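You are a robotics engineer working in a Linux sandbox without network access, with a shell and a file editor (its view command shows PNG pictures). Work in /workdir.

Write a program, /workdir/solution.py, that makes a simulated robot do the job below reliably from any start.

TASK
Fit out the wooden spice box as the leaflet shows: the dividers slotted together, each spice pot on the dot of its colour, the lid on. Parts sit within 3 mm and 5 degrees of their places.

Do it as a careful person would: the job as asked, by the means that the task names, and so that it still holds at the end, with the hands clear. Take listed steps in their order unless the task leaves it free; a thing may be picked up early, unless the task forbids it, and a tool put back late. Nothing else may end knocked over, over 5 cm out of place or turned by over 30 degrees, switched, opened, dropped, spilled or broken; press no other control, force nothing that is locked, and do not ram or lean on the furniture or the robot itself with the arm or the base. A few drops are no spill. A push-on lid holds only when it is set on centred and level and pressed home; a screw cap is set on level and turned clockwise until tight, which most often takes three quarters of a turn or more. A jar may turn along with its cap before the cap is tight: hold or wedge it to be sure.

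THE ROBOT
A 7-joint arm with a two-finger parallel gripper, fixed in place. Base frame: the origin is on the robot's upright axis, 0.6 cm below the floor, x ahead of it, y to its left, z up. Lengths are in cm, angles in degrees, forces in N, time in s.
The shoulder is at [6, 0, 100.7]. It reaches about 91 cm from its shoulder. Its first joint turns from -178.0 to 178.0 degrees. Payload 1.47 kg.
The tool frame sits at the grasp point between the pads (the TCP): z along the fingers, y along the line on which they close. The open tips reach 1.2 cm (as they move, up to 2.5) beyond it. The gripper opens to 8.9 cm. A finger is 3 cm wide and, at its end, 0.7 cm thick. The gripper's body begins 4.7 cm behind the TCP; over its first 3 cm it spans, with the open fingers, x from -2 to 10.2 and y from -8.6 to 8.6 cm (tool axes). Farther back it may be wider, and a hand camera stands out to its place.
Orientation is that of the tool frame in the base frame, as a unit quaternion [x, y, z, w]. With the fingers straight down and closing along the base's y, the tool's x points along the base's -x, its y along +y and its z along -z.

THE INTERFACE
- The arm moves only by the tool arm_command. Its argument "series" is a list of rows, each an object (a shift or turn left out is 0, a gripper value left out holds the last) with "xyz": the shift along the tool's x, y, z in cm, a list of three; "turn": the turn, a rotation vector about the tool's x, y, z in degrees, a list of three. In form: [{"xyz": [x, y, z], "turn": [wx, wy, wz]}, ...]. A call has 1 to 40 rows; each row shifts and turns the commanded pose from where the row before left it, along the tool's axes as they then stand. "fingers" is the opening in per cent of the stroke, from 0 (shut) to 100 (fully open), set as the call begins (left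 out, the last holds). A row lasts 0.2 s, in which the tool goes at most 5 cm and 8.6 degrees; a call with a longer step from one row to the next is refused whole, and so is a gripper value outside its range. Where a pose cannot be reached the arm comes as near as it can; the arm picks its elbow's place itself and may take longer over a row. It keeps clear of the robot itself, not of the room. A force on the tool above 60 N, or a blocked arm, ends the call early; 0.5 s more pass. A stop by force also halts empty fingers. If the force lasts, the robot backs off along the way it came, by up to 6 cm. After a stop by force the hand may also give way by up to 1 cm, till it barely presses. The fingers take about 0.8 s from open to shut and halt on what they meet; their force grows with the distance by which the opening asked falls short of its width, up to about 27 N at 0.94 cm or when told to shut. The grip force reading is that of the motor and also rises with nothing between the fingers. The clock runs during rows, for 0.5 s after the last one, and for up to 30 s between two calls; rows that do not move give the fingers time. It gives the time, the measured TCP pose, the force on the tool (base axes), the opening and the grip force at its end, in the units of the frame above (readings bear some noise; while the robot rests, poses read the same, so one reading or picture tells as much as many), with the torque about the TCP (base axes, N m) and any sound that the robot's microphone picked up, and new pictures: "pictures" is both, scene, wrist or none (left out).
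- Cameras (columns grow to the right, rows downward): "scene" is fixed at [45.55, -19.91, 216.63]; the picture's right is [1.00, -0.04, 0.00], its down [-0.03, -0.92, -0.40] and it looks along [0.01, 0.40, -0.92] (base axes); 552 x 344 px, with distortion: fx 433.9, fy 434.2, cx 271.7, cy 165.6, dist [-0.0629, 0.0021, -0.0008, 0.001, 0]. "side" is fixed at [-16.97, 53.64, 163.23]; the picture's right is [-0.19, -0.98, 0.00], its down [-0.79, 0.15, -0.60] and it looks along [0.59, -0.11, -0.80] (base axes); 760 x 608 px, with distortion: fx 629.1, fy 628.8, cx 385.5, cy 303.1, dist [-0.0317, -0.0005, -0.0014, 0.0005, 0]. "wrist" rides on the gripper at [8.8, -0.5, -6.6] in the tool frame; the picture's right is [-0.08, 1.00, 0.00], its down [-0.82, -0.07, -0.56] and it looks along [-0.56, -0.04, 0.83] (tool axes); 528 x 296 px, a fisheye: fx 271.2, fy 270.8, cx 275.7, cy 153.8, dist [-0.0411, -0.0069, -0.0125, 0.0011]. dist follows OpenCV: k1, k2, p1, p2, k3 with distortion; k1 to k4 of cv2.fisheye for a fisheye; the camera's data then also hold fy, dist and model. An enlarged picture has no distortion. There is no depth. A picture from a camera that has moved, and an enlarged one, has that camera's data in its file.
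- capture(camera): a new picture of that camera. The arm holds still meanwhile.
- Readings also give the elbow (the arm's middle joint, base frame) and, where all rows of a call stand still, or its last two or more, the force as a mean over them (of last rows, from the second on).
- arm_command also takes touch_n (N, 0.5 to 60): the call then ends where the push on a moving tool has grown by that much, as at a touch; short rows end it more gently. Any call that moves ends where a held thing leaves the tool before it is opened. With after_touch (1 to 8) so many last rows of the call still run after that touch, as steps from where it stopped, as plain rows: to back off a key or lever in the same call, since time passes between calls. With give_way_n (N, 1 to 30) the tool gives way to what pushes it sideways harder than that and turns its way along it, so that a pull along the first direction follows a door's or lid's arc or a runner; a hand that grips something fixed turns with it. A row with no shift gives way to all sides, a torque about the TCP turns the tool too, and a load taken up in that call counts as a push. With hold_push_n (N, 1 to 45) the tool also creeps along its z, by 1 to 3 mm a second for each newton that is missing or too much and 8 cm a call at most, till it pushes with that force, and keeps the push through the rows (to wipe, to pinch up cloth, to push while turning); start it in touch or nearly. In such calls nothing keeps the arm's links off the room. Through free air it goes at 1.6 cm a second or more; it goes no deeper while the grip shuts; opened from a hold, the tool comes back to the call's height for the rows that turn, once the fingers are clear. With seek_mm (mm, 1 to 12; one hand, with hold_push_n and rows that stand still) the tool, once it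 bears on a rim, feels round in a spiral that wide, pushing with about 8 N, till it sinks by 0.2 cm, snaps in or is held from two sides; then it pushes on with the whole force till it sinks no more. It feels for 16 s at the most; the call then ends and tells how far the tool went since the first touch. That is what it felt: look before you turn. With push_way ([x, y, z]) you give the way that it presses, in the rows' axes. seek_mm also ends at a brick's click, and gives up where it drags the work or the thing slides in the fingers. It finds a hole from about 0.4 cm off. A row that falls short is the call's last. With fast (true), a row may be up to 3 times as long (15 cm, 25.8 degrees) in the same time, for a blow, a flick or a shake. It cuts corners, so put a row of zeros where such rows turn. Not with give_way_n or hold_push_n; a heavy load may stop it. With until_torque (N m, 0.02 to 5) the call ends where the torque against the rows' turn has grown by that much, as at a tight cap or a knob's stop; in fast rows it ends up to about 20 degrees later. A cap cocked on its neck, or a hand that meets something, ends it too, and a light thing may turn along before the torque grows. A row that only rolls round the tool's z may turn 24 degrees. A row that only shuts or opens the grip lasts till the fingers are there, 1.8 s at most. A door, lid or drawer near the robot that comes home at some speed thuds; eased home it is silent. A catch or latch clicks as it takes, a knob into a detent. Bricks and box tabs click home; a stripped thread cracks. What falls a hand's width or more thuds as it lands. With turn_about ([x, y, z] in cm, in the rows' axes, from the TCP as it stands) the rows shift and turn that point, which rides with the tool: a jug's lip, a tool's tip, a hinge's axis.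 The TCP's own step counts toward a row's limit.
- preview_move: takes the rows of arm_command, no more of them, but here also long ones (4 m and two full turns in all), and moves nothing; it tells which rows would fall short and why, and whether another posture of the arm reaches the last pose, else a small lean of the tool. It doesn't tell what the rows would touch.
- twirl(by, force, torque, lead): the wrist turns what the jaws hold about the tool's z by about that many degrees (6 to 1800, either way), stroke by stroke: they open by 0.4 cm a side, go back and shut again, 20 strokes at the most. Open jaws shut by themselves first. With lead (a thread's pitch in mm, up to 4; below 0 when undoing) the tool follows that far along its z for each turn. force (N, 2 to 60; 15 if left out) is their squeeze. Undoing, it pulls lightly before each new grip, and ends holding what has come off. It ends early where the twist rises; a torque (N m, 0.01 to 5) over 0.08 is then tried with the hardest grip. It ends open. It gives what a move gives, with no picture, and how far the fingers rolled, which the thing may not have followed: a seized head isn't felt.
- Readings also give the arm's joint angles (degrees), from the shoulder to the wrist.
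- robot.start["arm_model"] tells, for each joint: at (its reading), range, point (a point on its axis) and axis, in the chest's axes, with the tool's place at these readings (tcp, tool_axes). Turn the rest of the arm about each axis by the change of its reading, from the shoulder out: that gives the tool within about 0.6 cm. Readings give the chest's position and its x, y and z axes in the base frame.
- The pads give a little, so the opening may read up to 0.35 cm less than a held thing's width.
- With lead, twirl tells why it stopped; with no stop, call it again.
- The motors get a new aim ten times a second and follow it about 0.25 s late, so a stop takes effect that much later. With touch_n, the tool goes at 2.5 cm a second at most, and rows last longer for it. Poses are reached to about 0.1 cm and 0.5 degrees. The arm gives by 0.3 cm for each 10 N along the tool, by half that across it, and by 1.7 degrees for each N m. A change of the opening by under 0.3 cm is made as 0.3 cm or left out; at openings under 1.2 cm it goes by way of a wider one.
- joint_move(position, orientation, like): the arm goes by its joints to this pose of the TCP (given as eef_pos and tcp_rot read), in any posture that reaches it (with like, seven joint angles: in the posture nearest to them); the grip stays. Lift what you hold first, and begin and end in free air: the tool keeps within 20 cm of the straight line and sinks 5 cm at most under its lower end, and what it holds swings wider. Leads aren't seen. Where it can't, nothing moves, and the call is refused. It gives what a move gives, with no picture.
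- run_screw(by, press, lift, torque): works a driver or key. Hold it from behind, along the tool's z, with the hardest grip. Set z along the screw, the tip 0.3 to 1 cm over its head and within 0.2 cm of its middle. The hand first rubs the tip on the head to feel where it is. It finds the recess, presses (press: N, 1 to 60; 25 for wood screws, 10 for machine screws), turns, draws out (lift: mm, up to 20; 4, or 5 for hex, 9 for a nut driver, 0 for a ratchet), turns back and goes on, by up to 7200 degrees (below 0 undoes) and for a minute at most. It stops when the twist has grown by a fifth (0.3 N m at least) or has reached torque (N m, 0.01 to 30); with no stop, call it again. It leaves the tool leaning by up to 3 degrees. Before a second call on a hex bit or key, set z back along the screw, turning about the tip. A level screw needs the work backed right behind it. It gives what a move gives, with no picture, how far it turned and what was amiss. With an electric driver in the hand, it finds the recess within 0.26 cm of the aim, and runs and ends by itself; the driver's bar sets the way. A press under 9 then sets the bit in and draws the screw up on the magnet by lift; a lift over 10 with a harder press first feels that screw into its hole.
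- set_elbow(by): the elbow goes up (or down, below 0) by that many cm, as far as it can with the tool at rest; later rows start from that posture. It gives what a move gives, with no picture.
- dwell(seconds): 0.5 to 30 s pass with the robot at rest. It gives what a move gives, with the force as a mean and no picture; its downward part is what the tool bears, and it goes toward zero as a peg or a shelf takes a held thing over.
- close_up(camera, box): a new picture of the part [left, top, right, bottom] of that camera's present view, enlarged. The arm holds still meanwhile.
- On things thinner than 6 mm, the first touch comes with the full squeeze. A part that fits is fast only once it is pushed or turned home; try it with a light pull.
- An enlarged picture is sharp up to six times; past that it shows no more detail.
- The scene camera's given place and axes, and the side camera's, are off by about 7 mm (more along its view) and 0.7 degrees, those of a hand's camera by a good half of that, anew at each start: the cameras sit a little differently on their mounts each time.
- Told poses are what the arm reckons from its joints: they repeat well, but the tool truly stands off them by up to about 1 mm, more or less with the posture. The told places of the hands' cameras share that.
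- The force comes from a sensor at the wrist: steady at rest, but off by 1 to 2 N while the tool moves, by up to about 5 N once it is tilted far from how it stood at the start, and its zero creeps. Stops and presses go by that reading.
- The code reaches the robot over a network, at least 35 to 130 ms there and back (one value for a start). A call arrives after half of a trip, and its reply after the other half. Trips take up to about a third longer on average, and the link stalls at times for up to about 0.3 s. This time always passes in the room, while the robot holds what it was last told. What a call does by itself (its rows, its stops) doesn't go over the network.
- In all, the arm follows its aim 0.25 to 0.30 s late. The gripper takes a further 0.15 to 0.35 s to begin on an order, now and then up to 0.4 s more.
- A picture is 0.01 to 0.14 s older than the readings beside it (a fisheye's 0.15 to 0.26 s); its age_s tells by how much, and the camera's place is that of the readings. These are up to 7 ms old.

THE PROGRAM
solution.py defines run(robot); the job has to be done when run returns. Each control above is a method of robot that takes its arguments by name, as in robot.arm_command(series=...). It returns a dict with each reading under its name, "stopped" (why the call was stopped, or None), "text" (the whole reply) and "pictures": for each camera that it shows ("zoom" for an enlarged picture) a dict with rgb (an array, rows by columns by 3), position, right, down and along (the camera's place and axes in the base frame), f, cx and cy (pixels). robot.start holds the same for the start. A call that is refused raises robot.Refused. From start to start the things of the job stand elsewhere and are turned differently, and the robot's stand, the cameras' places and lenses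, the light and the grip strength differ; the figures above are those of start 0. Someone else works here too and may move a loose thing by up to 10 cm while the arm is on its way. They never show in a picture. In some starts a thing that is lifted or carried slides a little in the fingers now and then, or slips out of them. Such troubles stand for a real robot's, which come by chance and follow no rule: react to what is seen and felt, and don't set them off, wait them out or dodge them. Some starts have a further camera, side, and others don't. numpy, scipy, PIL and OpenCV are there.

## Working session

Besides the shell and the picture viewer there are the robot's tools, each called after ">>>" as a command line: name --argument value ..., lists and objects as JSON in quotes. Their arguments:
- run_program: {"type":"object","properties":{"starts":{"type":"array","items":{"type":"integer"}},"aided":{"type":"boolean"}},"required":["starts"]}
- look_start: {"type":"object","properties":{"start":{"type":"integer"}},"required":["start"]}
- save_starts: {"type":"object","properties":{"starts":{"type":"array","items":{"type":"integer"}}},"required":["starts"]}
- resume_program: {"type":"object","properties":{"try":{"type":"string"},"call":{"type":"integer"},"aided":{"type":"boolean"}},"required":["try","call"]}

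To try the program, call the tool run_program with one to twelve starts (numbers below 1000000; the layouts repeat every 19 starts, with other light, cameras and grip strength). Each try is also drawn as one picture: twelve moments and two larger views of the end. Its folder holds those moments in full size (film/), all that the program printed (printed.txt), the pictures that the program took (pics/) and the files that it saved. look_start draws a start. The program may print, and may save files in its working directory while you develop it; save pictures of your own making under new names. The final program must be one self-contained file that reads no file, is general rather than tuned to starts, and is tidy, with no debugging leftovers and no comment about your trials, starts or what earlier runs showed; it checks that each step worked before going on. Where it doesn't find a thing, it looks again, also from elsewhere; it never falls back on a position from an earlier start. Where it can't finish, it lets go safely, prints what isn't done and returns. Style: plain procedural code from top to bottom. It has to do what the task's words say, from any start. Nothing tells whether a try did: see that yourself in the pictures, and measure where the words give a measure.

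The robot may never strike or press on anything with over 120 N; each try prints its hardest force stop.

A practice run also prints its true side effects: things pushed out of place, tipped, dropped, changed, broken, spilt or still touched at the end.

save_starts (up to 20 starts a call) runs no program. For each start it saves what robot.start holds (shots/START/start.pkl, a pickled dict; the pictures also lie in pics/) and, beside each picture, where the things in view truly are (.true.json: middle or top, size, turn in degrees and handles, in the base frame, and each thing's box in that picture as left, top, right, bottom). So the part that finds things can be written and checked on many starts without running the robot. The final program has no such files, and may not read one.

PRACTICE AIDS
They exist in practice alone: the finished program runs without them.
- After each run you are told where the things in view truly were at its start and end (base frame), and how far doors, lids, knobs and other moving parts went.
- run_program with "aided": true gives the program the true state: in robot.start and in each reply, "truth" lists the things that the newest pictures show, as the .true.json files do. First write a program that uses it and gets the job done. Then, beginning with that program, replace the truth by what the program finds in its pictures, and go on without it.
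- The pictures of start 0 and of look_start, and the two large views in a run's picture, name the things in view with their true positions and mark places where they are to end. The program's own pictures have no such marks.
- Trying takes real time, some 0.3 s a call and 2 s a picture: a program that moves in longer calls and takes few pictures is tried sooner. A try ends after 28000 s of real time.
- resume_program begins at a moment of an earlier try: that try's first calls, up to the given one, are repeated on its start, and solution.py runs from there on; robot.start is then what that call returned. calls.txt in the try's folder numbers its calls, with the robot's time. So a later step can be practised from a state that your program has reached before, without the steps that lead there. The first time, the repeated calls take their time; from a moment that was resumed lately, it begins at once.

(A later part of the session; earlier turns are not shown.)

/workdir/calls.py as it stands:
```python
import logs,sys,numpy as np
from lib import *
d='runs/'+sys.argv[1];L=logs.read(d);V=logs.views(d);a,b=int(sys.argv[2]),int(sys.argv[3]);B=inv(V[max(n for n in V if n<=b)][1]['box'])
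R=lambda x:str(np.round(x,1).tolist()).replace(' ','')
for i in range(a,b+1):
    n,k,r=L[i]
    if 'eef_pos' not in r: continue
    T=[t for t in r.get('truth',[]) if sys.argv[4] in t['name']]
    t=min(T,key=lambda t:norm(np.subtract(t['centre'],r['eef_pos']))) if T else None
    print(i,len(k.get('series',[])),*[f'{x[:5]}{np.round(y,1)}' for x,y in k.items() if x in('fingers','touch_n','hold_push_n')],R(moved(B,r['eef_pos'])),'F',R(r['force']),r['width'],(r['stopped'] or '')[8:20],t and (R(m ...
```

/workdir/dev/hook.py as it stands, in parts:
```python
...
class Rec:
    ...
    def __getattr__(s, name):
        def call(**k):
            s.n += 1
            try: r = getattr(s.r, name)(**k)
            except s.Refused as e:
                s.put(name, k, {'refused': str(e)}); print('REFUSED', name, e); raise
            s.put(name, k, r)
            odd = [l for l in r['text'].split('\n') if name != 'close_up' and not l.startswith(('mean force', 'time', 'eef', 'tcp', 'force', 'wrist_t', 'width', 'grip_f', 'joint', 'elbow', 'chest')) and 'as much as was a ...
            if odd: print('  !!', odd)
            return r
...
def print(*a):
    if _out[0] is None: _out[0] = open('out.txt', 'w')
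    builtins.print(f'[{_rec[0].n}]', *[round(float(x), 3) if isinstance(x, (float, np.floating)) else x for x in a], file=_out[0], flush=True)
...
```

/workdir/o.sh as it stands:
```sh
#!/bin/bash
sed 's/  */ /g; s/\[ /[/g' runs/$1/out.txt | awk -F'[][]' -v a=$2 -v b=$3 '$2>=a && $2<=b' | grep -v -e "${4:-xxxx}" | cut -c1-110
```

>>> run_program --starts '[1008,2014,2020,2022,2027,2028,2029,2030,2031,2032]' --aided true

```text
start 1008: the program ran to its end; ended at 760 s after 419 calls; force stops 1, the hardest at 60 N; side effects: none; picture: runs/023_start1008/film.png
truly, at the start (base frame, cm): wooden spice box middle [62.0, 21.6, 76.5], turned -37.0 degrees; pale divider middle [71.2, -7.3, 76.6], turned 127.0 degrees; dark divider middle [68.5, -9.3, 76.6], turned 127.0 degrees; pale divider middle [74.0, -5.3, 76.6], turned 127.0 degrees; dark divider middle [76.7, -3.2, 76.6], turned 127.0 degrees; yellow spice pot middle [39.4, 38.9, 77.2], turned -175.0 degrees; red spice pot middle [45.1, 33.5, 77.2], turned 61.0 degrees; green spice pot middle [46.8, 45.2, 77.2], turned 26.0 degrees; black spice pot middle [32.4, 37.4, 77.2], turned -8.0 degrees; white spice pot middle [39.8, 55.0, 77.2], turned -96.0 degrees; brown spice pot middle [33.4, 44.6, 77.2], turned 98.0 degrees; pink spice pot middle [37.2, 30.2, 77.2], turned 136.0 degrees; orange spice pot middle [50.7, 38.3, 77.2], turned -29.0 degrees; purple spice pot middle [26.1, 42.1, 77.2], turned -151.0 degrees; spice box lid middle [88.9, 9.3, 77.8], turned -40.0 degrees; white parts tray middle [39.6, 41.3, 75.2], turned -46.0 degrees
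truly, at the end (base frame, cm): wooden spice box middle [62.0, 21.6, 76.5], turned -37.0 degrees; pale divider middle [60.0, 18.9, 76.8], turned 143.0 degrees; dark divider middle [64.7, 19.6, 76.8], turned -127.0 degrees; pale divider middle [64.0, 24.3, 76.8], turned 143.0 degrees; dark divider middle [59.4, 23.6, 76.8], turned -127.0 degrees; yellow spice pot middle [60.8, 31.0, 77.5], turned -137.0 degrees; red spice pot middle [66.1, 26.9, 77.5], turned 78.0 degrees; green spice pot middle [71.5, 23.0, 77.5], turned 86.0 degrees; black spice pot middle [56.8, 25.7, 77.5], turned -35.0 degrees; white spice pot middle [62.1, 21.6, 77.5], turned -36.0 degrees; brown spice pot middle [67.4, 17.6, 77.5], turned 132.0 degrees; pink spice pot middle [52.7, 20.4, 77.5], turned 160.0 degrees; orange spice pot middle [58.0, 16.4, 77.5], turned 28.0 degrees; purple spice pot middle [63.4, 12.2, 77.5], turned -118.0 degrees; spice box lid middle [62.0, 21.6, 80.0], turned -37.0 degrees; leaflet middle [81.8, 52.6, 87.8], turned -43.0 degrees

start 2014: the program ran to its end; ended at 654 s after 375 calls; force stops 0; side effects: none; picture: runs/023_start2014/film.png
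truly, at the start (base frame, cm): wooden spice box middle [53.1, 39.1, 76.6], turned -45.0 degrees; pale divider middle [60.5, 6.8, 76.7], turned 128.0 degrees; dark divider middle [63.2, 8.9, 76.7], turned 128.0 degrees; pale divider middle [68.5, 13.1, 76.7], turned -52.0 degrees; dark divider middle [65.9, 11.0, 76.7], turned -52.0 degrees; yellow spice pot middle [29.9, 56.9, 77.2], turned 14.0 degrees; red spice pot middle [41.7, 55.5, 77.2], turned -169.0 degrees; green spice pot middle [33.7, 62.2, 77.2], turned -30.0 degrees; black spice pot middle [31.7, 41.9, 77.2], turned 106.0 degrees; white spice pot middle [17.1, 53.3, 77.2], turned -47.0 degrees; brown spice pot middle [37.3, 51.3, 77.2], turned 62.0 degrees; pink spice pot middle [24.9, 61.4, 77.2], turned 107.0 degrees; orange spice pot middle [28.2, 67.7, 77.2], turned 132.0 degrees; purple spice pot middle [25.8, 48.8, 77.2], turned 49.0 degrees; spice box lid middle [84.2, 25.5, 77.9], turned -35.0 degrees; white parts tray middle [30.0, 55.8, 75.3], turned -39.0 degrees
truly, at the end (base frame, cm): wooden spice box middle [53.3, 39.3, 76.6], turned -45.0 degrees; pale divider middle [55.7, 41.7, 76.9], turned 135.0 degrees; dark divider middle [51.0, 41.7, 76.9], turned -135.0 degrees; pale divider middle [51.0, 37.0, 76.9], turned -45.0 degrees; dark divider middle [55.8, 37.0, 76.9], turned 46.0 degrees; yellow spice pot middle [53.2, 48.8, 77.6], turned 7.0 degrees; red spice pot middle [58.2, 44.1, 77.6], turned 171.0 degrees; green spice pot middle [62.8, 39.4, 77.6], turned 14.0 degrees; black spice pot middle [48.6, 44.0, 77.6], turned 108.0 degrees; white spice pot middle [53.4, 39.4, 77.6], turned -24.0 degrees; brown spice pot middle [58.1, 34.7, 77.6], turned 94.0 degrees; pink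 spice pot middle [43.9, 39.2, 77.6], turned 95.0 degrees; orange spice pot middle [48.6, 34.5, 77.6], turned 102.0 degrees; purple spice pot middle [53.4, 29.8, 77.6], turned 61.0 degrees; spice box lid middle [53.4, 39.4, 80.1], turned -45.0 degrees; white parts tray middle [30.0, 55.8, 75.3], turned -39.0 degrees

start 2020: the program ran to its end; ended at 697 s after 377 calls; force stops 0; side effects: none; picture: runs/023_start2020/film.png
truly, at the start (base frame, cm): wooden spice box middle [55.3, 21.9, 76.9], turned -49.0 degrees; pale divider middle [60.5, -12.4, 77.0], turned 129.0 degrees; dark divider middle [65.8, -8.1, 77.0], turned 129.0 degrees; pale divider middle [68.4, -6.0, 77.0], turned 129.0 degrees; dark divider middle [63.1, -10.2, 77.0], turned 129.0 degrees; yellow spice pot middle [37.5, 45.3, 77.5], turned 153.0 degrees; red spice pot middle [20.5, 43.2, 77.5], turned -12.0 degrees; green spice pot middle [38.1, 36.1, 77.5], turned -108.0 degrees; black spice pot middle [29.4, 29.5, 77.5], turned 130.0 degrees; white spice pot middle [44.4, 40.4, 77.5], turned -63.0 degrees; brown spice pot middle [25.7, 36.1, 77.5], turned -42.0 degrees; pink spice pot middle [34.7, 52.0, 77.5], turned 39.0 degrees; orange spice pot middle [31.9, 40.3, 77.5], turned 26.0 degrees; purple spice pot middle [27.3, 48.1, 77.5], turned 130.0 degrees; spice box lid middle [83.5, 4.6, 78.1], turned -37.0 degrees; divider rest middle [64.4, -9.2, 75.7], turned -51.0 degrees
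truly, at the end (base frame, cm): wooden spice box middle [55.1, 22.2, 76.9], turned -49.0 degrees; pale divider middle [52.6, 20.1, 77.2], turned 131.0 degrees; dark divider middle [57.3, 19.8, 77.2], turned -139.0 degrees; pale divider middle [57.6, 24.4, 77.2], turned 131.0 degrees; dark divider middle [52.9, 24.8, 77.2], turned -139.0 degrees; yellow spice pot middle [55.8, 31.7, 77.9], turned -172.0 degrees; red spice pot middle [60.2, 26.7, 77.9], turned 12.0 degrees; green spice pot middle [64.4, 21.5, 77.9], turned -90.0 degrees; black spice pot middle [50.7, 27.2, 77.9], turned 134.0 degrees; white spice pot middle [55.2, 22.3, 77.9], turned -15.0 degrees; brown spice pot middle [59.5, 17.3, 77.9], turned -27.0 degrees; pink spice pot middle [45.6, 22.9, 77.9], turned 81.0 degrees; orange spice pot middle [50.0, 17.8, 77.9], turned 54.0 degrees; purple spice pot middle [54.4, 12.8, 77.9], turned 170.0 degrees; spice box lid middle [55.1, 22.3, 80.3], turned -49.0 degrees; leaflet middle [76.6, 49.1, 88.1], turned -50.0 degrees

start 2022: the program ran to its end; ended at 660 s after 379 calls; force stops 0; side effects: none; picture: runs/023_start2022/film.png
truly, at the start (base frame, cm): wooden spice box middle [63.5, 24.6, 75.6], turned -48.0 degrees; pale divider middle [71.8, -11.2, 75.7], turned 128.0 degrees; dark divider middle [74.5, -9.2, 75.7], turned 128.0 degrees; pale divider middle [77.1, -7.1, 75.7], turned 128.0 degrees; dark divider middle [79.8, -5.0, 75.7], turned 128.0 degrees; yellow spice pot middle [54.5, 45.5, 76.2], turned 51.0 degrees; red spice pot middle [42.5, 57.6, 76.2], turned 155.0 degrees; green spice pot middle [41.4, 31.8, 76.2], turned 174.0 degrees; black spice pot middle [42.4, 43.6, 76.2], turned 83.0 degrees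; white spice pot middle [48.9, 51.7, 76.2], turned -17.0 degrees; brown spice pot middle [31.8, 42.7, 76.2], turned 40.0 degrees; pink spice pot middle [37.7, 48.0, 76.2], turned 143.0 degrees; orange spice pot middle [46.8, 38.4, 76.2], turned 71.0 degrees; purple spice pot middle [38.0, 37.2, 76.2], turned -30.0 degrees; spice box lid middle [89.4, 9.5, 76.8], turned -48.0 degrees; white parts tray middle [43.0, 44.5, 74.3], turned -48.0 degrees
truly, at the end (base frame, cm): wooden spice box middle [63.5, 24.6, 75.6], turned -48.0 degrees; pale divider middle [61.0, 22.4, 75.9], turned 132.0 degrees; dark divider middle [65.8, 22.1, 75.9], turned -138.0 degrees; pale divider middle [66.0, 26.8, 75.9], turned 132.0 degrees; dark divider middle [61.3, 27.1, 75.9], turned -138.0 degrees; yellow spice pot middle [64.0, 34.1, 76.6], turned 114.0 degrees; red spice pot middle [68.5, 29.1, 76.6], turned -156.0 degrees; green spice pot middle [72.9, 24.0, 76.6], turned -161.0 degrees; black spice pot middle [59.1, 29.7, 76.6], turned 119.0 degrees; white spice pot middle [63.4, 24.6, 76.6], turned 40.0 degrees; brown spice pot middle [68.0, 19.6, 76.6], turned 68.0 degrees; pink spice pot middle [54.0, 25.2, 76.6], turned -177.0 degrees; orange spice pot middle [58.5, 20.1, 76.6], turned 104.0 degrees; purple spice pot middle [63.0, 15.1, 76.6], turned -13.0 degrees; spice box lid middle [63.6, 24.6, 79.0], turned -48.0 degrees; white parts tray middle [43.0, 44.5, 74.3], turned -48.0 degrees

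start 2027: the program ran to its end; ended at 1491 s after 693 calls; force stops 0; side effects: none; picture: runs/023_start2027/film.png
truly, at the start (base frame, cm): wooden spice box middle [55.0, 33.2, 76.9], turned -40.0 degrees; pale divider middle [63.8, 3.4, 77.0], turned 132.0 degrees; dark divider middle [66.4, 5.7, 77.0], turned 132.0 degrees; pale divider middle [68.9, 7.9, 77.0], turned 132.0 degrees; dark divider middle [71.4, 10.2, 77.0], turned 132.0 degrees; yellow spice pot middle [22.1, 47.4, 77.5], turned -8.0 degrees; red spice pot middle [31.6, 48.2, 77.5], turned -165.0 degrees; green spice pot middle [35.9, 56.9, 77.5], turned -108.0 degrees; black spice pot middle [33.0, 37.2, 77.5], turned -71.0 degrees; white spice pot middle [40.3, 50.2, 77.5], turned 133.0 degrees; brown spice pot middle [36.4, 43.8, 77.5], turned -53.0 degrees; pink spice pot middle [27.9, 59.4, 77.5], turned 150.0 degrees; orange spice pot middle [25.9, 53.4, 77.5], turned -38.0 degrees; purple spice pot middle [26.2, 40.1, 77.5], turned -142.0 degrees; spice box lid middle [85.1, 22.1, 78.2], turned -43.0 degrees; white parts tray middle [31.0, 49.0, 75.6], turned -37.0 degrees
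truly, at the end (base frame, cm): wooden spice box middle [55.0, 33.2, 76.9], turned -40.0 degrees; pale divider middle [57.2, 35.8, 77.2], turned -40.0 degrees; dark divider middle [57.6, 31.1, 77.2], turned -130.0 degrees; pale divider middle [52.9, 30.7, 77.2], turned 140.0 degrees; dark divider middle [52.5, 35.4, 77.2], turned -130.0 degrees; yellow spice pot middle [54.1, 42.7, 77.9], turned -15.0 degrees; red spice pot middle [59.2, 38.4, 77.9], turned -132.0 degrees; green spice pot middle [64.4, 34.1, 77.9], turned -51.0 degrees; black spice pot middle [49.8, 37.4, 77.9], turned -70.0 degrees; white spice pot middle [55.0, 33.2, 77.9], turned 132.0 degrees; brown spice pot middle [60.1, 28.9, 77.9], turned -21.0 degrees; pink spice pot middle [45.6, 32.4, 77.9], turned 116.0 degrees; orange spice pot middle [50.8, 28.2, 77.9], turned -2.0 degrees; purple spice pot middle [55.9, 23.8, 77.9], turned -131.0 degrees; spice box lid middle [55.1, 33.3, 80.4], turned -40.0 degrees; white parts tray middle [31.0, 49.0, 75.6], turned -37.0 degrees

start 2028: the program ran to its end; ended at 741 s after 424 calls; force stops 0; side effects: none; picture: runs/023_start2028/film.png
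truly, at the start (base frame, cm): wooden spice box middle [47.1, -20.8, 76.0], turned -86.0 degrees; pale divider middle [30.2, -49.0, 76.1], turned 101.0 degrees; dark divider middle [36.9, -47.7, 76.1], turned -79.0 degrees; pale divider middle [33.6, -48.4, 76.1], turned -79.0 degrees; dark divider middle [40.2, -47.0, 76.1], turned 101.0 degrees; yellow spice pot middle [46.6, 19.5, 76.6], turned 18.0 degrees; red spice pot middle [52.6, 4.4, 76.6], turned 61.0 degrees; green spice pot middle [44.1, 10.4, 76.6], turned -132.0 degrees; black spice pot middle [44.9, 1.6, 76.6], turned 35.0 degrees; white spice pot middle [52.1, 12.9, 76.6], turned -171.0 degrees; brown spice pot middle [52.8, 21.5, 76.6], turned -136.0 degrees; pink spice pot middle [35.4, 11.9, 76.6], turned -31.0 degrees; orange spice pot middle [35.5, 1.0, 76.6], turned -85.0 degrees; purple spice pot middle [36.0, 18.8, 76.6], turned -20.0 degrees; spice box lid middle [56.9, -47.9, 77.2], turned -88.0 degrees; divider rest middle [35.2, -48.0, 74.8], turned -79.0 degrees
truly, at the end (base frame, cm): wooden spice box middle [47.3, -20.9, 76.0], turned -86.0 degrees; pale divider middle [43.9, -21.2, 76.3], turned 94.0 degrees; dark divider middle [47.0, -17.6, 76.3], turned 4.0 degrees; pale divider middle [50.6, -20.7, 76.3], turned -86.0 degrees; dark divider middle [47.6, -24.3, 76.3], turned -176.0 degrees; yellow spice pot middle [53.4, -13.7, 77.0], turned -8.0 degrees; red spice pot middle [53.9, -20.4, 77.0], turned 115.0 degrees; green spice pot middle [54.4, -27.1, 77.0], turned -88.0 degrees; black spice pot middle [46.8, -14.2, 77.0], turned 72.0 degrees; white spice pot middle [47.3, -21.0, 77.0], turned -113.0 degrees; brown spice pot middle [47.7, -27.6, 77.0], turned -82.0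 degrees; pink spice pot middle [40.1, -14.7, 77.0], turned -4.0 degrees; orange spice pot middle [40.6, -21.4, 77.0], turned -68.0 degrees; purple spice pot middle [41.1, -28.1, 77.0], turned 7.0 degrees; spice box lid middle [47.4, -20.9, 79.4], turned -86.0 degrees; leaflet middle [84.1, -9.2, 87.2], turned -86.0 degrees

start 2029: the program ran to its end; ended at 702 s after 392 calls; force stops 0; side effects: none; picture: runs/023_start2029/film.png
truly, at the start (base frame, cm): wooden spice box middle [52.2, 21.7, 77.0], turned -41.0 degrees; pale divider middle [66.3, -3.1, 77.1], turned 130.0 degrees; dark divider middle [58.4, -9.6, 77.1], turned -50.0 degrees; pale divider middle [61.1, -7.4, 77.1], turned 130.0 degrees; dark divider middle [63.7, -5.2, 77.1], turned -50.0 degrees; yellow spice pot middle [42.6, 41.7, 77.5], turned 112.0 degrees; red spice pot middle [27.2, 55.8, 77.5], turned 8.0 degrees; green spice pot middle [29.6, 43.4, 77.5], turned -141.0 degrees; black spice pot middle [33.4, 36.8, 77.5], turned -53.0 degrees; white spice pot middle [29.9, 30.5, 77.5], turned -159.0 degrees; brown spice pot middle [36.5, 47.5, 77.5], turned 52.0 degrees; pink spice pot middle [22.1, 46.1, 77.5], turned 21.0 degrees; orange spice pot middle [22.2, 38.3, 77.5], turned 129.0 degrees; purple spice pot middle [15.5, 43.2, 77.5], turned -131.0 degrees; spice box lid middle [78.9, 8.9, 78.2], turned -49.0 degrees; white parts tray middle [29.0, 42.6, 75.6], turned -46.0 degrees
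truly, at the end (base frame, cm): wooden spice box middle [52.2, 21.7, 77.0], turned -41.0 degrees; pale divider middle [50.0, 19.1, 77.3], turned 139.0 degrees; dark divider middle [49.7, 23.9, 77.3], turned 49.0 degrees; pale divider middle [54.4, 24.2, 77.3], turned 139.0 degrees; dark divider middle [54.8, 19.5, 77.3], turned 49.0 degrees; yellow spice pot middle [51.4, 31.1, 78.0], turned 178.0 degrees; red spice pot middle [56.5, 26.8, 78.0], turned 63.0 degrees; green spice pot middle [61.5, 22.5, 78.0], turned -101.0 degrees; black spice pot middle [47.1, 26.0, 78.0], turned -62.0 degrees; white spice pot middle [52.1, 21.7, 78.0], turned -138.0 degrees; brown spice pot middle [57.2, 17.3, 78.0], turned 108.0 degrees; pink spice pot middle [42.7, 20.9, 78.0], turned 61.0 degrees; orange spice pot middle [47.8, 16.6, 78.0], turned 153.0 degrees; purple spice pot middle [52.9, 12.3, 78.0], turned -103.0 degrees; spice box lid middle [52.2, 21.8, 80.4], turned -41.0 degrees; leaflet middle [67.7, 53.0, 88.2], turned -44.0 degrees

start 2030: the program ran to its end; ended at 716 s after 409 calls; force stops 0; side effects: none; picture: runs/023_start2030/film.png
truly, at the start (base frame, cm): wooden spice box middle [49.8, -8.5, 76.5], turned -84.0 degrees; pale divider middle [46.3, -37.5, 76.6], turned -83.0 degrees; dark divider middle [39.6, -38.3, 76.6], turned 97.0 degrees; pale divider middle [43.0, -37.9, 76.6], turned 97.0 degrees; dark divider middle [36.2, -38.7, 76.6], turned -83.0 degrees; yellow spice pot middle [38.2, 12.0, 77.1], turned 96.0 degrees; red spice pot middle [43.1, 23.8, 77.1], turned 5.0 degrees; green spice pot middle [50.9, 29.1, 77.1], turned 107.0 degrees; black spice pot middle [34.9, 31.1, 77.1], turned 47.0 degrees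; white spice pot middle [52.8, 22.0, 77.1], turned 73.0 degrees; brown spice pot middle [35.3, 18.8, 77.1], turned 53.0 degrees; pink spice pot middle [42.5, 30.4, 77.1], turned -62.0 degrees; orange spice pot middle [52.6, 15.1, 77.1], turned 46.0 degrees; purple spice pot middle [46.2, 15.7, 77.1], turned -37.0 degrees; spice box lid middle [65.1, -35.0, 77.8], turned -80.0 degrees; divider rest middle [41.3, -38.1, 75.3], turned -83.0 degrees
truly, at the end (base frame, cm): wooden spice box middle [49.8, -8.5, 76.5], turned -84.0 degrees; pale divider middle [46.5, -8.8, 76.8], turned -83.0 degrees; dark divider middle [50.3, -11.8, 76.8], turned -174.0 degrees; pale divider middle [53.2, -8.1, 76.8], turned 96.0 degrees; dark divider middle [49.4, -5.2, 76.8], turned 6.0 degrees; yellow spice pot middle [55.8, -1.0, 77.5], turned 113.0 degrees; red spice pot middle [56.5, -7.7, 77.5], turned 43.0 degrees; green spice pot middle [57.2, -14.4, 77.5], turned 156.0 degrees; black spice pot middle [49.1, -1.9, 77.5], turned 72.0 degrees; white spice pot middle [49.8, -8.5, 77.5], turned 130.0 degrees; brown spice pot middle [50.7, -15.2, 77.5], turned 72.0 degrees; pink spice pot middle [42.5, -2.5, 77.5], turned -20.0 degrees; orange spice pot middle [43.3, -9.2, 77.5], turned 50.0 degrees; purple spice pot middle [44.0, -15.9, 77.5], turned 4.0 degrees; spice box lid middle [49.9, -8.4, 80.0], turned -84.0 degrees; leaflet middle [78.3, 14.2, 87.8], turned -100.0 degrees

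start 2031: the program ran to its end; ended at 683 s after 383 calls; force stops 0; side effects: none; picture: runs/023_start2031/film.png
truly, at the start (base frame, cm): wooden spice box middle [44.3, 36.1, 76.4], turned -39.0 degrees; pale divider middle [55.1, 5.2, 76.5], turned 135.0 degrees; dark divider middle [57.6, 7.6, 76.5], turned 135.0 degrees; pale divider middle [60.0, 10.0, 76.5], turned 135.0 degrees; dark divider middle [62.4, 12.4, 76.5], turned 135.0 degrees; yellow spice pot middle [27.5, 48.7, 77.0], turned -179.0 degrees; red spice pot middle [20.6, 64.8, 77.0], turned -28.0 degrees; green spice pot middle [13.4, 59.3, 77.0], turned -19.0 degrees; black spice pot middle [19.9, 40.3, 77.0], turned -127.0 degrees; white spice pot middle [15.4, 47.2, 77.0], turned -171.0 degrees; brown spice pot middle [7.3, 50.3, 77.0], turned -90.0 degrees; pink spice pot middle [19.9, 53.6, 77.0], turned -74.0 degrees; orange spice pot middle [32.1, 55.3, 77.0], turned 173.0 degrees; purple spice pot middle [26.1, 57.5, 77.0], turned -86.0 degrees; spice box lid middle [73.7, 27.8, 77.7], turned -38.0 degrees; white parts tray middle [21.0, 52.6, 75.1], turned -39.0 degrees
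truly, at the end (base frame, cm): wooden spice box middle [44.3, 36.1, 76.4], turned -39.0 degrees; pale divider middle [42.2, 33.5, 76.7], turned 141.0 degrees; dark divider middle [41.7, 38.1, 76.7], turned -129.0 degrees; pale divider middle [46.4, 38.7, 76.7], turned 141.0 degrees; dark divider middle [47.0, 34.0, 76.7], turned -129.0 degrees; yellow spice pot middle [43.3, 45.5, 77.4], turned -140.0 degrees; red spice pot middle [48.5, 41.2, 77.4], turned 20.0 degrees; green spice pot middle [53.6, 36.9, 77.4], turned 24.0 degrees; black spice pot middle [39.1, 40.3, 77.4], turned -112.0 degrees; white spice pot middle [44.3, 36.1, 77.4], turned -144.0 degrees; brown spice pot middle [49.5, 31.8, 77.4], turned -63.0 degrees; pink spice pot middle [34.8, 35.1, 77.4], turned -54.0 degrees; orange spice pot middle [40.0, 30.9, 77.4], turned -126.0 degrees; purple spice pot middle [45.2, 26.6, 77.4], turned -37.0 degrees; spice box lid middle [44.4, 36.1, 79.9], turned -39.0 degrees; white parts tray middle [21.0, 52.6, 75.1], turned -39.0 degrees

start 2032: the program ran to its end; ended at 760 s after 423 calls; force stops 0; side effects: none; picture: runs/023_start2032/film.png
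truly, at the start (base frame, cm): wooden spice box middle [55.2, 31.2, 76.1], turned -45.0 degrees; pale divider middle [65.4, 1.7, 76.2], turned -46.0 degrees; dark divider middle [70.3, 6.5, 76.2], turned -46.0 degrees; pale divider middle [67.9, 4.1, 76.2], turned 134.0 degrees; dark divider middle [63.0, -0.6, 76.2], turned 134.0 degrees; yellow spice pot middle [26.0, 44.2, 76.7], turned 139.0 degrees; red spice pot middle [31.5, 49.9, 76.7], turned 160.0 degrees; green spice pot middle [29.3, 56.5, 76.7], turned -122.0 degrees; black spice pot middle [36.3, 55.9, 76.7], turned 92.0 degrees; white spice pot middle [43.2, 50.6, 76.7], turned 8.0 degrees; brown spice pot middle [36.5, 44.9, 76.7], turned 11.0 degrees; pink spice pot middle [34.4, 63.3, 76.7], turned -97.0 degrees; orange spice pot middle [31.9, 40.8, 76.7], turned -171.0 degrees; purple spice pot middle [20.3, 49.7, 76.7], turned 46.0 degrees; spice box lid middle [83.9, 17.0, 77.4], turned -46.0 degrees; white parts tray middle [32.8, 50.5, 74.8], turned -49.0 degrees
truly, at the end (base frame, cm): wooden spice box middle [55.4, 31.4, 76.1], turned -45.0 degrees; pale divider middle [53.1, 29.0, 76.4], turned -45.0 degrees; dark divider middle [53.1, 33.8, 76.4], turned 46.0 degrees; pale divider middle [57.8, 33.9, 76.4], turned 135.0 degrees; dark divider middle [57.9, 29.1, 76.4], turned -135.0 degrees; yellow spice pot middle [55.3, 40.8, 77.1], turned 163.0 degrees; red spice pot middle [60.1, 36.2, 77.1], turned -163.0 degrees; green spice pot middle [65.0, 31.4, 77.1], turned -66.0 degrees; black spice pot middle [50.5, 36.1, 77.1], turned 141.0 degrees; white spice pot middle [55.5, 31.4, 77.1], turned 64.0 degrees; brown spice pot middle [60.2, 26.8, 77.1], turned 6.0 degrees; pink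 spice pot middle [45.9, 31.4, 77.1], turned -42.0 degrees; orange spice pot middle [50.6, 26.6, 77.1], turned -148.0 degrees; purple spice pot middle [55.5, 22.0, 77.1], turned 73.0 degrees; spice box lid middle [55.4, 31.4, 79.6], turned -45.0 degrees; white parts tray middle [32.8, 50.5, 74.8], turned -49.0 degrees
```

```bash
cd /workdir; python3 score.py 023
```

```text
023_start1008 {'divider': 0.07, 'pot': 0.16, 'lid': 0.05} reach 0 ['block front pale divider@72:3.323', 'rubbed front pale divider 3.023@74', 'missed right dark divider@133', 'fallen right dark divider 1@158'] [419] The spice box is fitted out.
023_start2014 {'divider': 0.12, 'pot': 0.2, 'lid': 0.15} reach 0 ['unseen in hand@38', 'block back pale divider@39:1.429', 'refused@301', 'block lid@364:1.827', 'rubbed lid 0.057@366'] [375] The spice box is fitted out.
023_start2020 {'divider': 0.13, 'pot': 0.16, 'lid': 0.18} reach 0 ['block back pale divider@44:3.449', 'rubbed back pale divider 0.439@46'] [377] The spice box is fitted out.
023_start2022 {'divider': 0.08, 'pot': 0.1, 'lid': 0.18} reach 0 [] [379] The spice box is fitted out.
023_start2027 {'divider': 0.09, 'pot': 0.17, 'lid': 0.15} reach 0 ['drop back pale divider@35', 'fallen back pale divider 93@57', 'drag [-0.   1.5 -0. ]@57', 'fallen back pale divider 90@85', 'drag [ 0.  -1.5 -0. ]@85', 'fallen back pale divider 93@113', 'drag [ 0.  -1.5  0. ]@113', 'fallen back pale divider 86@141', 'drag [4.5 0.  0. ]@141', 'fallen back pale divider 88@169', 'scoop 0.61@191', 'block back pale divider@199:3.933', 'rubbed back pale divider 2.233@201', 'block back pale divider@207:2.353', 'rubbed back pale divider 2.273@209', 'block back pale divider@217:2.253', 'rubbed back pale divider 2.243@219', 'put back back pale divider@220', 'fallen back pale divider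 89@249', 'scoop 0.61@270', 'block back pale divider@276:3.843', 'rubbed back pale divider 2.143@278', 'block back pale divider@284:2.283', 'rubbed back pale divider 2.223@286', 'block back pale divider@292:2.203', 'rubbed back pale divider 2.213@294', 'put back back pale divider@295', 'fallen back pale divider 98@323', 'scoop 0.61@344', 'unseen in hand@349', 'unseen in hand@351'] [693] The spice box is fitted out.
023_start2028 {'divider': 0.09, 'pot': 0.12, 'lid': 0.18} reach 0 ['refused@2', 'block left dark divider@116:2.964', 'rubbed left dark divider 0.034@118', 'block right dark divider@148:3.138', 'rubbed right dark divider 0.188@150', 'doubt white pot@278', 'unseated white pot@280'] [424] The spice box is fitted out.
023_start2029 {'divider': 0.06, 'pot': 0.17, 'lid': 0.18} reach 0 ['missed green pot@199'] [392] The spice box is fitted out.
023_start2030 {'divider': 0.11, 'pot': 0.2, 'lid': 0.15} reach 0 ['refused@2', 'missed lid@375'] [409] The spice box is fitted out.
023_start2031 {'divider': 0.13, 'pot': 0.18, 'lid': 0.11} reach 0 [] [383] The spice box is fitted out.
023_start2032 {'divider': 0.13, 'pot': 0.14, 'lid': 0.05} reach 2 ['doubt green pot@223', 'unseated green pot@225', 'refused@320', 'refused@326'] [423] The spice box is fitted out.
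```

```bash
cd /workdir; grep -n -i "60 N\|above\|blocked" runs/023_start1008/out.txt | cut -c1-220; grep -h "seated" runs/023_*/out.txt | grep -v EVENT | awk '{print $5, $6}' | python3 -c "
import sys,numpy as np
a=np.loadtxt(sys.stdin);print(np.percentile(a,(0,1,5,50,95,99,100),axis=0).T.round(2))"; ./o.sh 023_start2028 270 280; ./o.sh 023_start2032 215 225; ./o.sh 023_start2027 189 209 groove; python3 calls.py 023_start2027 188 209 'pale d'
```

```text
77:[132]   !! ['stops so far: 1, the hardest at 60 N', 'stopped in row 4: the force on the tool passed its limit at 60 N (the readings are from after the stop); the commanded pose is now the measured one']
78:[133]   !! ['stops so far: 1, the hardest at 60 N']
80:[134]   !! ['stops so far: 1, the hardest at 60 N']
81:[135]   !! ['stops so far: 1, the hardest at 60 N']
82:[136]   !! ['stops so far: 1, the hardest at 60 N']
83:[137]   !! ['stops so far: 1, the hardest at 60 N']
86:[139]   !! ['stops so far: 1, the hardest at 60 N']
87:[140]   !! ['stops so far: 1, the hardest at 60 N']
88:[142]   !! ['stops so far: 1, the hardest at 60 N']
89:[144]   !! ['stops so far: 1, the hardest at 60 N']
90:[146]   !! ['stops so far: 1, the hardest at 60 N']
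91:[147]   !! ['stops so far: 1, the hardest at 60 N']
92:[149]   !! ['stops so far: 1, the hardest at 60 N']
93:[151]   !! ['stops so far: 1, the hardest at 60 N']
94:[153]   !! ['stops so far: 1, the hardest at 60 N']
95:[155]   !! ['stops so far: 1, the hardest at 60 N']
96:[157]   !! ['stops so far: 1, the hardest at 60 N']
102:[159]   !! ['stops so far: 1, the hardest at 60 N']
103:[160]   !! ['stops so far: 1, the hardest at 60 N']
104:[161]   !! ['stops so far: 1, the hardest at 60 N']
105:[162]   !! ['stops so far: 1, the hardest at 60 N']
106:[163]   !! ['stops so far: 1, the hardest at 60 N']
108:[164]   !! ['stops so far: 1, the hardest at 60 N']
110:[165]   !! ['stops so far: 1, the hardest at 60 N']
111:[166]   !! ['stops so far: 1, the hardest at 60 N']
112:[167]   !! ['stops so far: 1, the hardest at 60 N']
115:[169]   !! ['stops so far: 1, the hardest at 60 N']
119:[171]   !! ['stops so far: 1, the hardest at 60 N']
123:[173]   !! ['stops so far: 1, the hardest at 60 N']
127:[175]   !! ['stops so far: 1, the hardest at 60 N']
131:[177]   !! ['stops so far: 1, the hardest at 60 N']
133:[178]   !! ['stops so far: 1, the hardest at 60 N']
134:[179]   !! ['stops so far: 1, the hardest at 60 N']
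135:[180]   !! ['stops so far: 1, the hardest at 60 N']
136:[181]   !! ['stops so far: 1, the hardest at 60 N']
137:[182]   !! ['stops so far: 1, the hardest at 60 N']
138:[183]   !! ['stops so far: 1, the hardest at 60 N']
140:[184]   !! ['stops so far: 1, the hardest at 60 N']
141:[185]   !! ['stops so far: 1, the hardest at 60 N']
142:[186]   !! ['stops so far: 1, the hardest at 60 N']
146:[188]   !! ['stops so far: 1, the hardest at 60 N']
148:[190]   !! ['stops so far: 1, the hardest at 60 N']
151:[192]   !! ['stops so far: 1, the hardest at 60 N']
152:[193]   !! ['stops so far: 1, the hardest at 60 N']
153:[194]   !! ['stops so far: 1, the hardest at 60 N']
156:[196]   !! ['stops so far: 1, the hardest at 60 N']
157:[197]   !! ['stops so far: 1, the hardest at 60 N']
160:[199]   !! ['stops so far: 1, the hardest at 60 N']
161:[200]   !! ['stops so far: 1, the hardest at 60 N']
163:[201]   !! ['stops so far: 1, the hardest at 60 N']
165:[202]   !! ['stops so far: 1, the hardest at 60 N']
166:[203]   !! ['stops so far: 1, the hardest at 60 N']
167:[204]   !! ['stops so far: 1, the hardest at 60 N']
171:[206]   !! ['stops so far: 1, the hardest at 60 N']
173:[207]   !! ['stops so far: 1, the hardest at 60 N']
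174:[208]   !! ['stops so far: 1, the hardest at 60 N']
175:[209]   !! ['stops so far: 1, the hardest at 60 N']
176:[210]   !! ['stops so far: 1, the hardest at 60 N']
180:[212]   !! ['stops so far: 1, the hardest at 60 N']
183:[214]   !! ['stops so far: 1, the hardest at 60 N']
184:[215]   !! ['stops so far: 1, the hardest at 60 N']
187:[217]   !! ['stops so far: 1, the hardest at 60 N']
188:[218]   !! ['stops so far: 1, the hardest at 60 N']
191:[220]   !! ['stops so far: 1, the hardest at 60 N']
192:[221]   !! ['stops so far: 1, the hardest at 60 N']
194:[222]   !! ['stops so far: 1, the hardest at 60 N']
196:[223]   !! ['stops so far: 1, the hardest at 60 N']
197:[224]   !! ['stops so far: 1, the hardest at 60 N']
198:[225]   !! ['stops so far: 1, the hardest at 60 N']
202:[227]   !! ['stops so far: 1, the hardest at 60 N']
204:[228]   !! ['stops so far: 1, the hardest at 60 N']
205:[229]   !! ['stops so far: 1, the hardest at 60 N']
206:[230]   !! ['stops so far: 1, the hardest at 60 N']
207:[231]   !! ['stops so far: 1, the hardest at 60 N']
211:[233]   !! ['stops so far: 1, the hardest at 60 N']
214:[235]   !! ['stops so far: 1, the hardest at 60 N']
215:[236]   !! ['stops so far: 1, the hardest at 60 N']
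218:[238]   !! ['stops so far: 1, the hardest at 60 N']
219:[239]   !! ['stops so far: 1, the hardest at 60 N']
222:[241]   !! ['stops so far: 1, the hardest at 60 N']
223:[242]   !! ['stops so far: 1, the hardest at 60 N']
225:[243]   !! ['stops so far: 1, the hardest at 60 N']
227:[244]   !! ['stops so far: 1, the hardest at 60 N']
228:[245]   !! ['stops so far: 1, the hardest at 60 N']
229:[246]   !! ['stops so far: 1, the hardest at 60 N']
233:[248]   !! ['stops so far: 1, the hardest at 60 N']
237:[250]   !! ['stops so far: 1, the hardest at 60 N']
239:[251]   !! ['stops so far: 1, the hardest at 60 N']
240:[252]   !! ['stops so far: 1, the hardest at 60 N']
241:[253]   !! ['stops so far: 1, the hardest at 60 N']
242:[254]   !! ['stops so far: 1, the hardest at 60 N']
246:[256]   !! ['stops so far: 1, the hardest at 60 N']
247:[257]   !! ['stops so far: 1, the hardest at 60 N']
250:[259]   !! ['stops so far: 1, the hardest at 60 N']
251:[260]   !! ['stops so far: 1, the hardest at 60 N']
254:[262]   !! ['stops so far: 1, the hardest at 60 N']
255:[263]   !! ['stops so far: 1, the hardest at 60 N']
258:[265]   !! ['stops so far: 1, the hardest at 60 N']
259:[266]   !! ['stops so far: 1, the hardest at 60 N']
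261:[267]   !! ['stops so far: 1, the hardest at 60 N']
263:[268]   !! ['stops so far: 1, the hardest at 60 N']
264:[269]   !! ['stops so far: 1, the hardest at 60 N']
265:[270]   !! ['stops so far: 1, the hardest at 60 N']
269:[272]   !! ['stops so far: 1, the hardest at 60 N']
271:[273]   !! ['stops so far: 1, the hardest at 60 N']
272:[274]   !! ['stops so far: 1, the hardest at 60 N']
273:[275]   !! ['stops so far: 1, the hardest at 60 N']
274:[276]   !! ['stops so far: 1, the hardest at 60 N']
278:[278]   !! ['stops so far: 1, the hardest at 60 N']
280:[280]   !! ['stops so far: 1, the hardest at 60 N']
283:[282]   !! ['stops so far: 1, the hardest at 60 N']
284:[283]   !! ['stops so far: 1, the hardest at 60 N']
287:[285]   !! ['stops so far: 1, the hardest at 60 N']
288:[286]   !! ['stops so far: 1, the hardest at 60 N']
291:[288]   !! ['stops so far: 1, the hardest at 60 N']
292:[289]   !! ['stops so far: 1, the hardest at 60 N']
294:[290]   !! ['stops so far: 1, the hardest at 60 N']
296:[291]   !! ['stops so far: 1, the hardest at 60 N']
297:[292]   !! ['stops so far: 1, the hardest at 60 N']
298:[293]   !! ['stops so far: 1, the hardest at 60 N']
302:[295]   !! ['stops so far: 1, the hardest at 60 N']
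306:[297]   !! ['stops so far: 1, the hardest at 60 N']
308:[298]   !! ['stops so far: 1, the hardest at 60 N']
309:[299]   !! ['stops so far: 1, the hardest at 60 N']
310:[300]   !! ['stops so far: 1, the hardest at 60 N']
311:[301]   !! ['stops so far: 1, the hardest at 60 N']
315:[303]   !! ['stops so far: 1, the hardest at 60 N']
318:[305]   !! ['stops so far: 1, the hardest at 60 N']
319:[306]   !! ['stops so far: 1, the hardest at 60 N']
322:[308]   !! ['stops so far: 1, the hardest at 60 N']
323:[309]   !! ['stops so far: 1, the hardest at 60 N']
326:[311]   !! ['stops so far: 1, the hardest at 60 N']
327:[312]   !! ['stops so far: 1, the hardest at 60 N']
329:[313]   !! ['stops so far: 1, the hardest at 60 N']
331:[314]   !! ['stops so far: 1, the hardest at 60 N']
332:[315]   !! ['stops so far: 1, the hardest at 60 N']
333:[316]   !! ['stops so far: 1, the hardest at 60 N']
337:[318]   !! ['stops so far: 1, the hardest at 60 N']
339:[319]   !! ['stops so far: 1, the hardest at 60 N']
340:[320]   !! ['stops so far: 1, the hardest at 60 N']
341:[321]   !! ['stops so far: 1, the hardest at 60 N']
342:[322]   !! ['stops so far: 1, the hardest at 60 N']
346:[324]   !! ['stops so far: 1, the hardest at 60 N']
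349:[326]   !! ['stops so far: 1, the hardest at 60 N']
350:[327]   !! ['stops so far: 1, the hardest at 60 N']
351:[328]   !! ['stops so far: 1, the hardest at 60 N']
354:[330]   !! ['stops so far: 1, the hardest at 60 N']
355:[331]   !! ['stops so far: 1, the hardest at 60 N']
358:[333]   !! ['stops so far: 1, the hardest at 60 N']
359:[334]   !! ['stops so far: 1, the hardest at 60 N']
361:[335]   !! ['stops so far: 1, the hardest at 60 N']
363:[336]   !! ['stops so far: 1, the hardest at 60 N']
364:[337]   !! ['stops so far: 1, the hardest at 60 N']
365:[338]   !! ['stops so far: 1, the hardest at 60 N']
369:[340]   !! ['stops so far: 1, the hardest at 60 N']
373:[342]   !! ['stops so far: 1, the hardest at 60 N']
375:[343]   !! ['stops so far: 1, the hardest at 60 N']
376:[344]   !! ['stops so far: 1, the hardest at 60 N']
377:[345]   !! ['stops so far: 1, the hardest at 60 N']
378:[346]   !! ['stops so far: 1, the hardest at 60 N']
382:[348]   !! ['stops so far: 1, the hardest at 60 N']
385:[350]   !! ['stops so far: 1, the hardest at 60 N']
386:[351]   !! ['stops so far: 1, the hardest at 60 N']
389:[353]   !! ['stops so far: 1, the hardest at 60 N']
390:[354]   !! ['stops so far: 1, the hardest at 60 N']
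393:[356]   !! ['stops so far: 1, the hardest at 60 N']
394:[357]   !! ['stops so far: 1, the hardest at 60 N']
396:[358]   !! ['stops so far: 1, the hardest at 60 N']
398:[359]   !! ['stops so far: 1, the hardest at 60 N']
399:[360]   !! ['stops so far: 1, the hardest at 60 N']
400:[361]   !! ['stops so far: 1, the hardest at 60 N']
404:[363]   !! ['stops so far: 1, the hardest at 60 N']
408:[365]   !! ['stops so far: 1, the hardest at 60 N']
410:[366]   !! ['stops so far: 1, the hardest at 60 N']
411:[367]   !! ['stops so far: 1, the hardest at 60 N']
412:[368]   !! ['stops so far: 1, the hardest at 60 N']
413:[369]   !! ['stops so far: 1, the hardest at 60 N']
417:[371]   !! ['stops so far: 1, the hardest at 60 N']
420:[373]   !! ['stops so far: 1, the hardest at 60 N']
421:[374]   !! ['stops so far: 1, the hardest at 60 N']
424:[376]   !! ['stops so far: 1, the hardest at 60 N']
425:[377]   !! ['stops so far: 1, the hardest at 60 N']
426:[378]   !! ['stops so far: 1, the hardest at 60 N']
429:[380]   !! ['stops so far: 1, the hardest at 60 N']
430:[381]   !! ['stops so far: 1, the hardest at 60 N']
432:[382]   !! ['stops so far: 1, the hardest at 60 N']
434:[383]   !! ['stops so far: 1, the hardest at 60 N']
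435:[384]   !! ['stops so far: 1, the hardest at 60 N']
436:[385]   !! ['stops so far: 1, the hardest at 60 N']
440:[387]   !! ['stops so far: 1, the hardest at 60 N']
442:[388]   !! ['stops so far: 1, the hardest at 60 N']
443:[389]   !! ['stops so far: 1, the hardest at 60 N']
444:[390]   !! ['stops so far: 1, the hardest at 60 N']
445:[391]   !! ['stops so far: 1, the hardest at 60 N']
458:[393]   !! ['stops so far: 1, the hardest at 60 N']
460:[395]   !! ['stops so far: 1, the hardest at 60 N']
461:[396]   !! ['stops so far: 1, the hardest at 60 N']
463:[398]   !! ['stops so far: 1, the hardest at 60 N']
464:[399]   !! ['stops so far: 1, the hardest at 60 N']
466:[401]   !! ['stops so far: 1, the hardest at 60 N']
467:[402]   !! ['stops so far: 1, the hardest at 60 N']
469:[403]   !! ['stops so far: 1, the hardest at 60 N']
471:[404]   !! ['stops so far: 1, the hardest at 60 N']
472:[405]   !! ['stops so far: 1, the hardest at 60 N']
473:[406]   !! ['stops so far: 1, the hardest at 60 N']
477:[408]   !! ['stops so far: 1, the hardest at 60 N']
481:[410]   !! ['stops so far: 1, the hardest at 60 N']
485:[412]   !! ['stops so far: 1, the hardest at 60 N']
487:[413]   !! ['stops so far: 1, the hardest at 60 N']
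488:[414]   !! ['stops so far: 1, the hardest at 60 N']
489:[415]   !! ['stops so far: 1, the hardest at 60 N']
490:[416]   !! ['stops so far: 1, the hardest at 60 N']
491:[418]   !! ['stops so far: 1, the hardest at 60 N']
[[0.39 0.91 1.   1.   1.   1.   1.  ]
 [0.01 0.01 0.02 0.07 0.14 0.22 0.27]]
[270] see white pot 0.698 [-0.51 -0.04 -0.34] [0. -0. 0.]
[270] box 0.92 [0.03 0.02 0. ] 0.027
[270] off 0.591 [-0.58 -0.06 4.97] [0.3 -0.04 -0.27]
[272] see white pot 0.745 [0.01 -0. 0. ] [-0. 0. -0.]
[272] box 0.926 [0.01 -0.03 0. ] 0.05
[272] off 0.026 [0. -0.01 5.46] [0.17 -0.29 -0.01]
[273] down -0.11 [0.1, 0.1, -0.1] [-0.03, 0.02, 0.01]
[278] box 0.964 [-0.04 0.01 0. ] -0.104
[278] seated white pot 0.472 0.273
[278] EVENT doubt white pot
[280] box 0.96 [0.02 -0. 0. ] 0.026
[280] seated white pot 0.389 0.22
[280] EVENT unseated white pot
[215] see green pot 1.0 [0. -0. 0.] [0. -0. 0.]
[215] box 0.672 [0.02 -0.02 0. ] -0.01
[215] off 0.125 [-0.07 -0.09 5.69] [-0.09 -0.4 0.2 ]
[217] see green pot 1.0 [0. 0. -0.] [0. 0. -0.]
[217] box 0.684 [-0.01 0.04 0. ] 0.035
[217] off 0.127 [-0.08 -0.1 5.68] [-0.08 -0.42 -0.01]
[218] down -0.037 [0.5, 0.1, 0.8] [-0.02, 0.11, 0.01]
[223] box 0.994 [0.05 -0.07 0. ] 0.004
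[223] seated green pot 1.0 0.223
[223] EVENT doubt green pot
[225] box 0.928 [-0.02 0.05 0. ] -0.012
[225] seated green pot 1.0 0.226
[225] EVENT unseated green pot
[189] pinch 1.12 [-1.2, -1.2, 10.6]
[191] EVENT scoop 0.61
[194] see back pale divider 0.67 [1. 0.01 0. ] [-0. -0. 0.24]
[194] box 0.985 [-0. 0.01 0. ] 0.026
[196] see back pale divider 0.75 [0. -0. 0.] [0. 0. 0.01]
[196] box 1.0 [-0.01 0.03 0. ] 0.008
[196] off 0.087 [0. -0.04 4.74] [0.08 -0.05 0.26]
[198] see back pale divider 0.75 [-0. 0. 0.] [-0. 0. -0.02]
[198] box 0.997 [0.02 -0. 0. ] 0.001
[198] off 0.027 [-0.01 -0. 4.79] [0.02 -0.05 -0.13]
[199] down 3.933 [0.3, -0.3, 0.2] [0.1, 0.1, 0.01]
[201] EVENT rubbed back pale divider 2.233
[204] see back pale divider 0.734 [0.52 0.07 -0. ] [-0. 0. -0.38]
[204] box 0.996 [-0.03 -0.03 0. ] -0.024
[206] see back pale divider 0.683 [0. 0. 0.] [-0. -0. 0.02]
[206] box 1.0 [-0. 0.04 0. ] 0.026
[206] off 0.048 [-0.01 -0.02 4.77] [0.01 0.08 0.17]
[207] down 2.353 [0.8, -0.3, 1.0] [0.06, 0.12, 0.0]
[209] EVENT rubbed back pale divider 2.273
188 15 touch4 [5.9,-5.8,5.0] F [0.6,-0.7,0.4] 2.68  ('[7.2,-7.1,3.4]', 90, -175.0)
189 3 finge0.0 [5.9,-5.7,5.5] F [-1.2,-1.2,10.6] 1.12  ('[7.5,-7.2,3.9]', 74, -175.0)
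190 6 [5.9,-5.8,6.9] F [0.4,-0.9,0.1] 0.61  ('[7.3,-7.3,4.8]', 46, -175.0)
191 3 finge0.0 [5.9,-5.8,6.9] F [0.4,-1.0,0.0] 0.61  ('[7.4,-7.2,4.8]', 46, -175.0)
192 4 [5.9,-5.9,8.9] F [0.6,-0.9,-0.2] 0.61  ('[7.3,-7.3,6.9]', 46, -175.0)
193 17 [-4.1,3.3,8.6] F [0.5,-0.4,0.0] 0.61  ('[-4.1,3.3,5.7]', 1, 140.0)
195 6 [-1.0,3.3,8.3] F [0.5,-0.4,-0.2] 0.61  ('[-1.0,3.4,5.4]', 1, 140.0)
197 5 [-1.0,3.4,8.4] F [0.5,-0.2,-0.1] 0.61  ('[-1.0,3.4,5.5]', 1, 140.0)
199 16 touch3.5 [-1.0,3.4,7.5] F [0.3,-0.3,0.2] 0.61 in row 5: th ('[-1.0,3.4,4.6]', 0, 140.0)
200 31 hold_3 [-1.0,3.4,7.4] F [0.7,-0.5,2.4] 0.61  ('[-1.0,3.4,4.5]', 1, 140.0)
201 13 touch3.5 [-0.9,3.4,5.8] F [0.4,-0.1,0.8] 0.61 in row 8: th ('[-1.0,3.4,3.1]', 10, 140.0)
202 1 [-1.1,3.4,8.4] F [0.5,-0.3,0.1] 0.61  ('[-1.1,3.4,5.7]', 10, 140.0)
203 6 [-5.1,3.4,8.7] F [0.6,-0.5,-0.1] 0.61  ('[-5.2,3.4,5.9]', 10, 140.0)
205 6 [-1.5,3.3,8.4] F [0.5,-0.3,0.0] 0.61  ('[-1.7,3.2,5.6]', 10, 140.0)
207 16 touch3.5 [-1.6,3.3,6.0] F [0.8,-0.3,1.0] 0.61 in row 10: t ('[-1.7,3.3,3.2]', 10, 140.0)
208 31 hold_3 [-1.5,3.2,5.9] F [0.7,-0.6,1.5] 0.61  ('[-1.7,3.2,3.1]', 11, 140.0)
209 8 touch3.5 [-1.6,3.3,5.9] F [0.2,-0.1,0.9] 0.61 in row 2: th ('[-1.7,3.3,3.2]', 11, 140.0)
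```

```bash
cd /workdir; sed -i "s/('mean force', 'time'/('stops so far', 'mean force', 'time'/" dev/hook.py; python3 calls.py 023_start1008 128 135 'dark d'; python3 calls.py 023_start2028 271 279 'white s'; python3 logs.py 023_start2028 272 278 280 023_start1008 127
```

```text
129 5 [24.8,-21.0,7.9] F [0.4,-0.3,-0.1] 2.2  ('[23.8,-20.7,1.2]', 0, 127.0)
130 15 touch3.5 [24.8,-21.0,3.4] F [-0.1,0.2,-0.4] 2.2  ('[23.8,-20.7,1.2]', 0, 127.0)
131 3 finge0.0 [24.8,-20.9,3.4] F [-0.3,0.1,-0.3] 0.6  ('[23.8,-20.7,1.2]', 0, 126.0)
132 4 [24.7,-21.0,5.2] F [0.4,-0.3,-0.6] 0.0 in row 4: th ('[23.9,-20.7,1.2]', 0, 126.0)
133 2 [24.7,-20.9,8.4] F [0.0,-0.2,-0.6] 0.0  ('[23.9,-20.7,1.2]', 0, 126.0)
134 3 finge24.7 [24.8,-21.0,8.4] F [0.4,-0.1,-0.4] 2.2  ('[23.9,-20.7,1.2]', 0, 126.0)
135 5 [24.8,-21.0,12.9] F [0.1,-0.1,-0.6] 2.2  ('[23.9,-20.7,1.2]', 0, 126.0)
271 5 [0.4,0.4,11.5] F [-0.2,0.2,0.1] 4.79  ('[0.4,0.4,8.7]', 0, -118.0)
273 18 touch3.5 [0.4,0.3,5.8] F [0.1,0.1,-0.1] 4.79  ('[0.4,0.3,3.1]', 0, -118.0)
274 3 finge62.9 [0.3,0.3,5.9] F [-0.1,0.2,0.6] 5.59  ('[0.4,0.3,2.2]', 0, -119.0)
275 5 [0.3,0.3,10.4] F [-0.1,0.0,0.4] 5.59  ('[0.4,0.3,2.2]', 0, -119.0)
276 2 [0.3,0.3,14.1] F [0.0,0.2,0.5] 5.59  ('[0.4,0.3,2.2]', 0, -119.0)
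277 9 [-1.4,-3.1,26.6] F [-0.1,0.2,0.5] 5.59  ('[0.4,0.3,2.2]', 0, -119.0)
279 6 [-2.1,-4.2,18.8] F [-0.2,0.1,0.6] 5.59  ('[0.4,0.3,2.2]', 0, -119.0)
```

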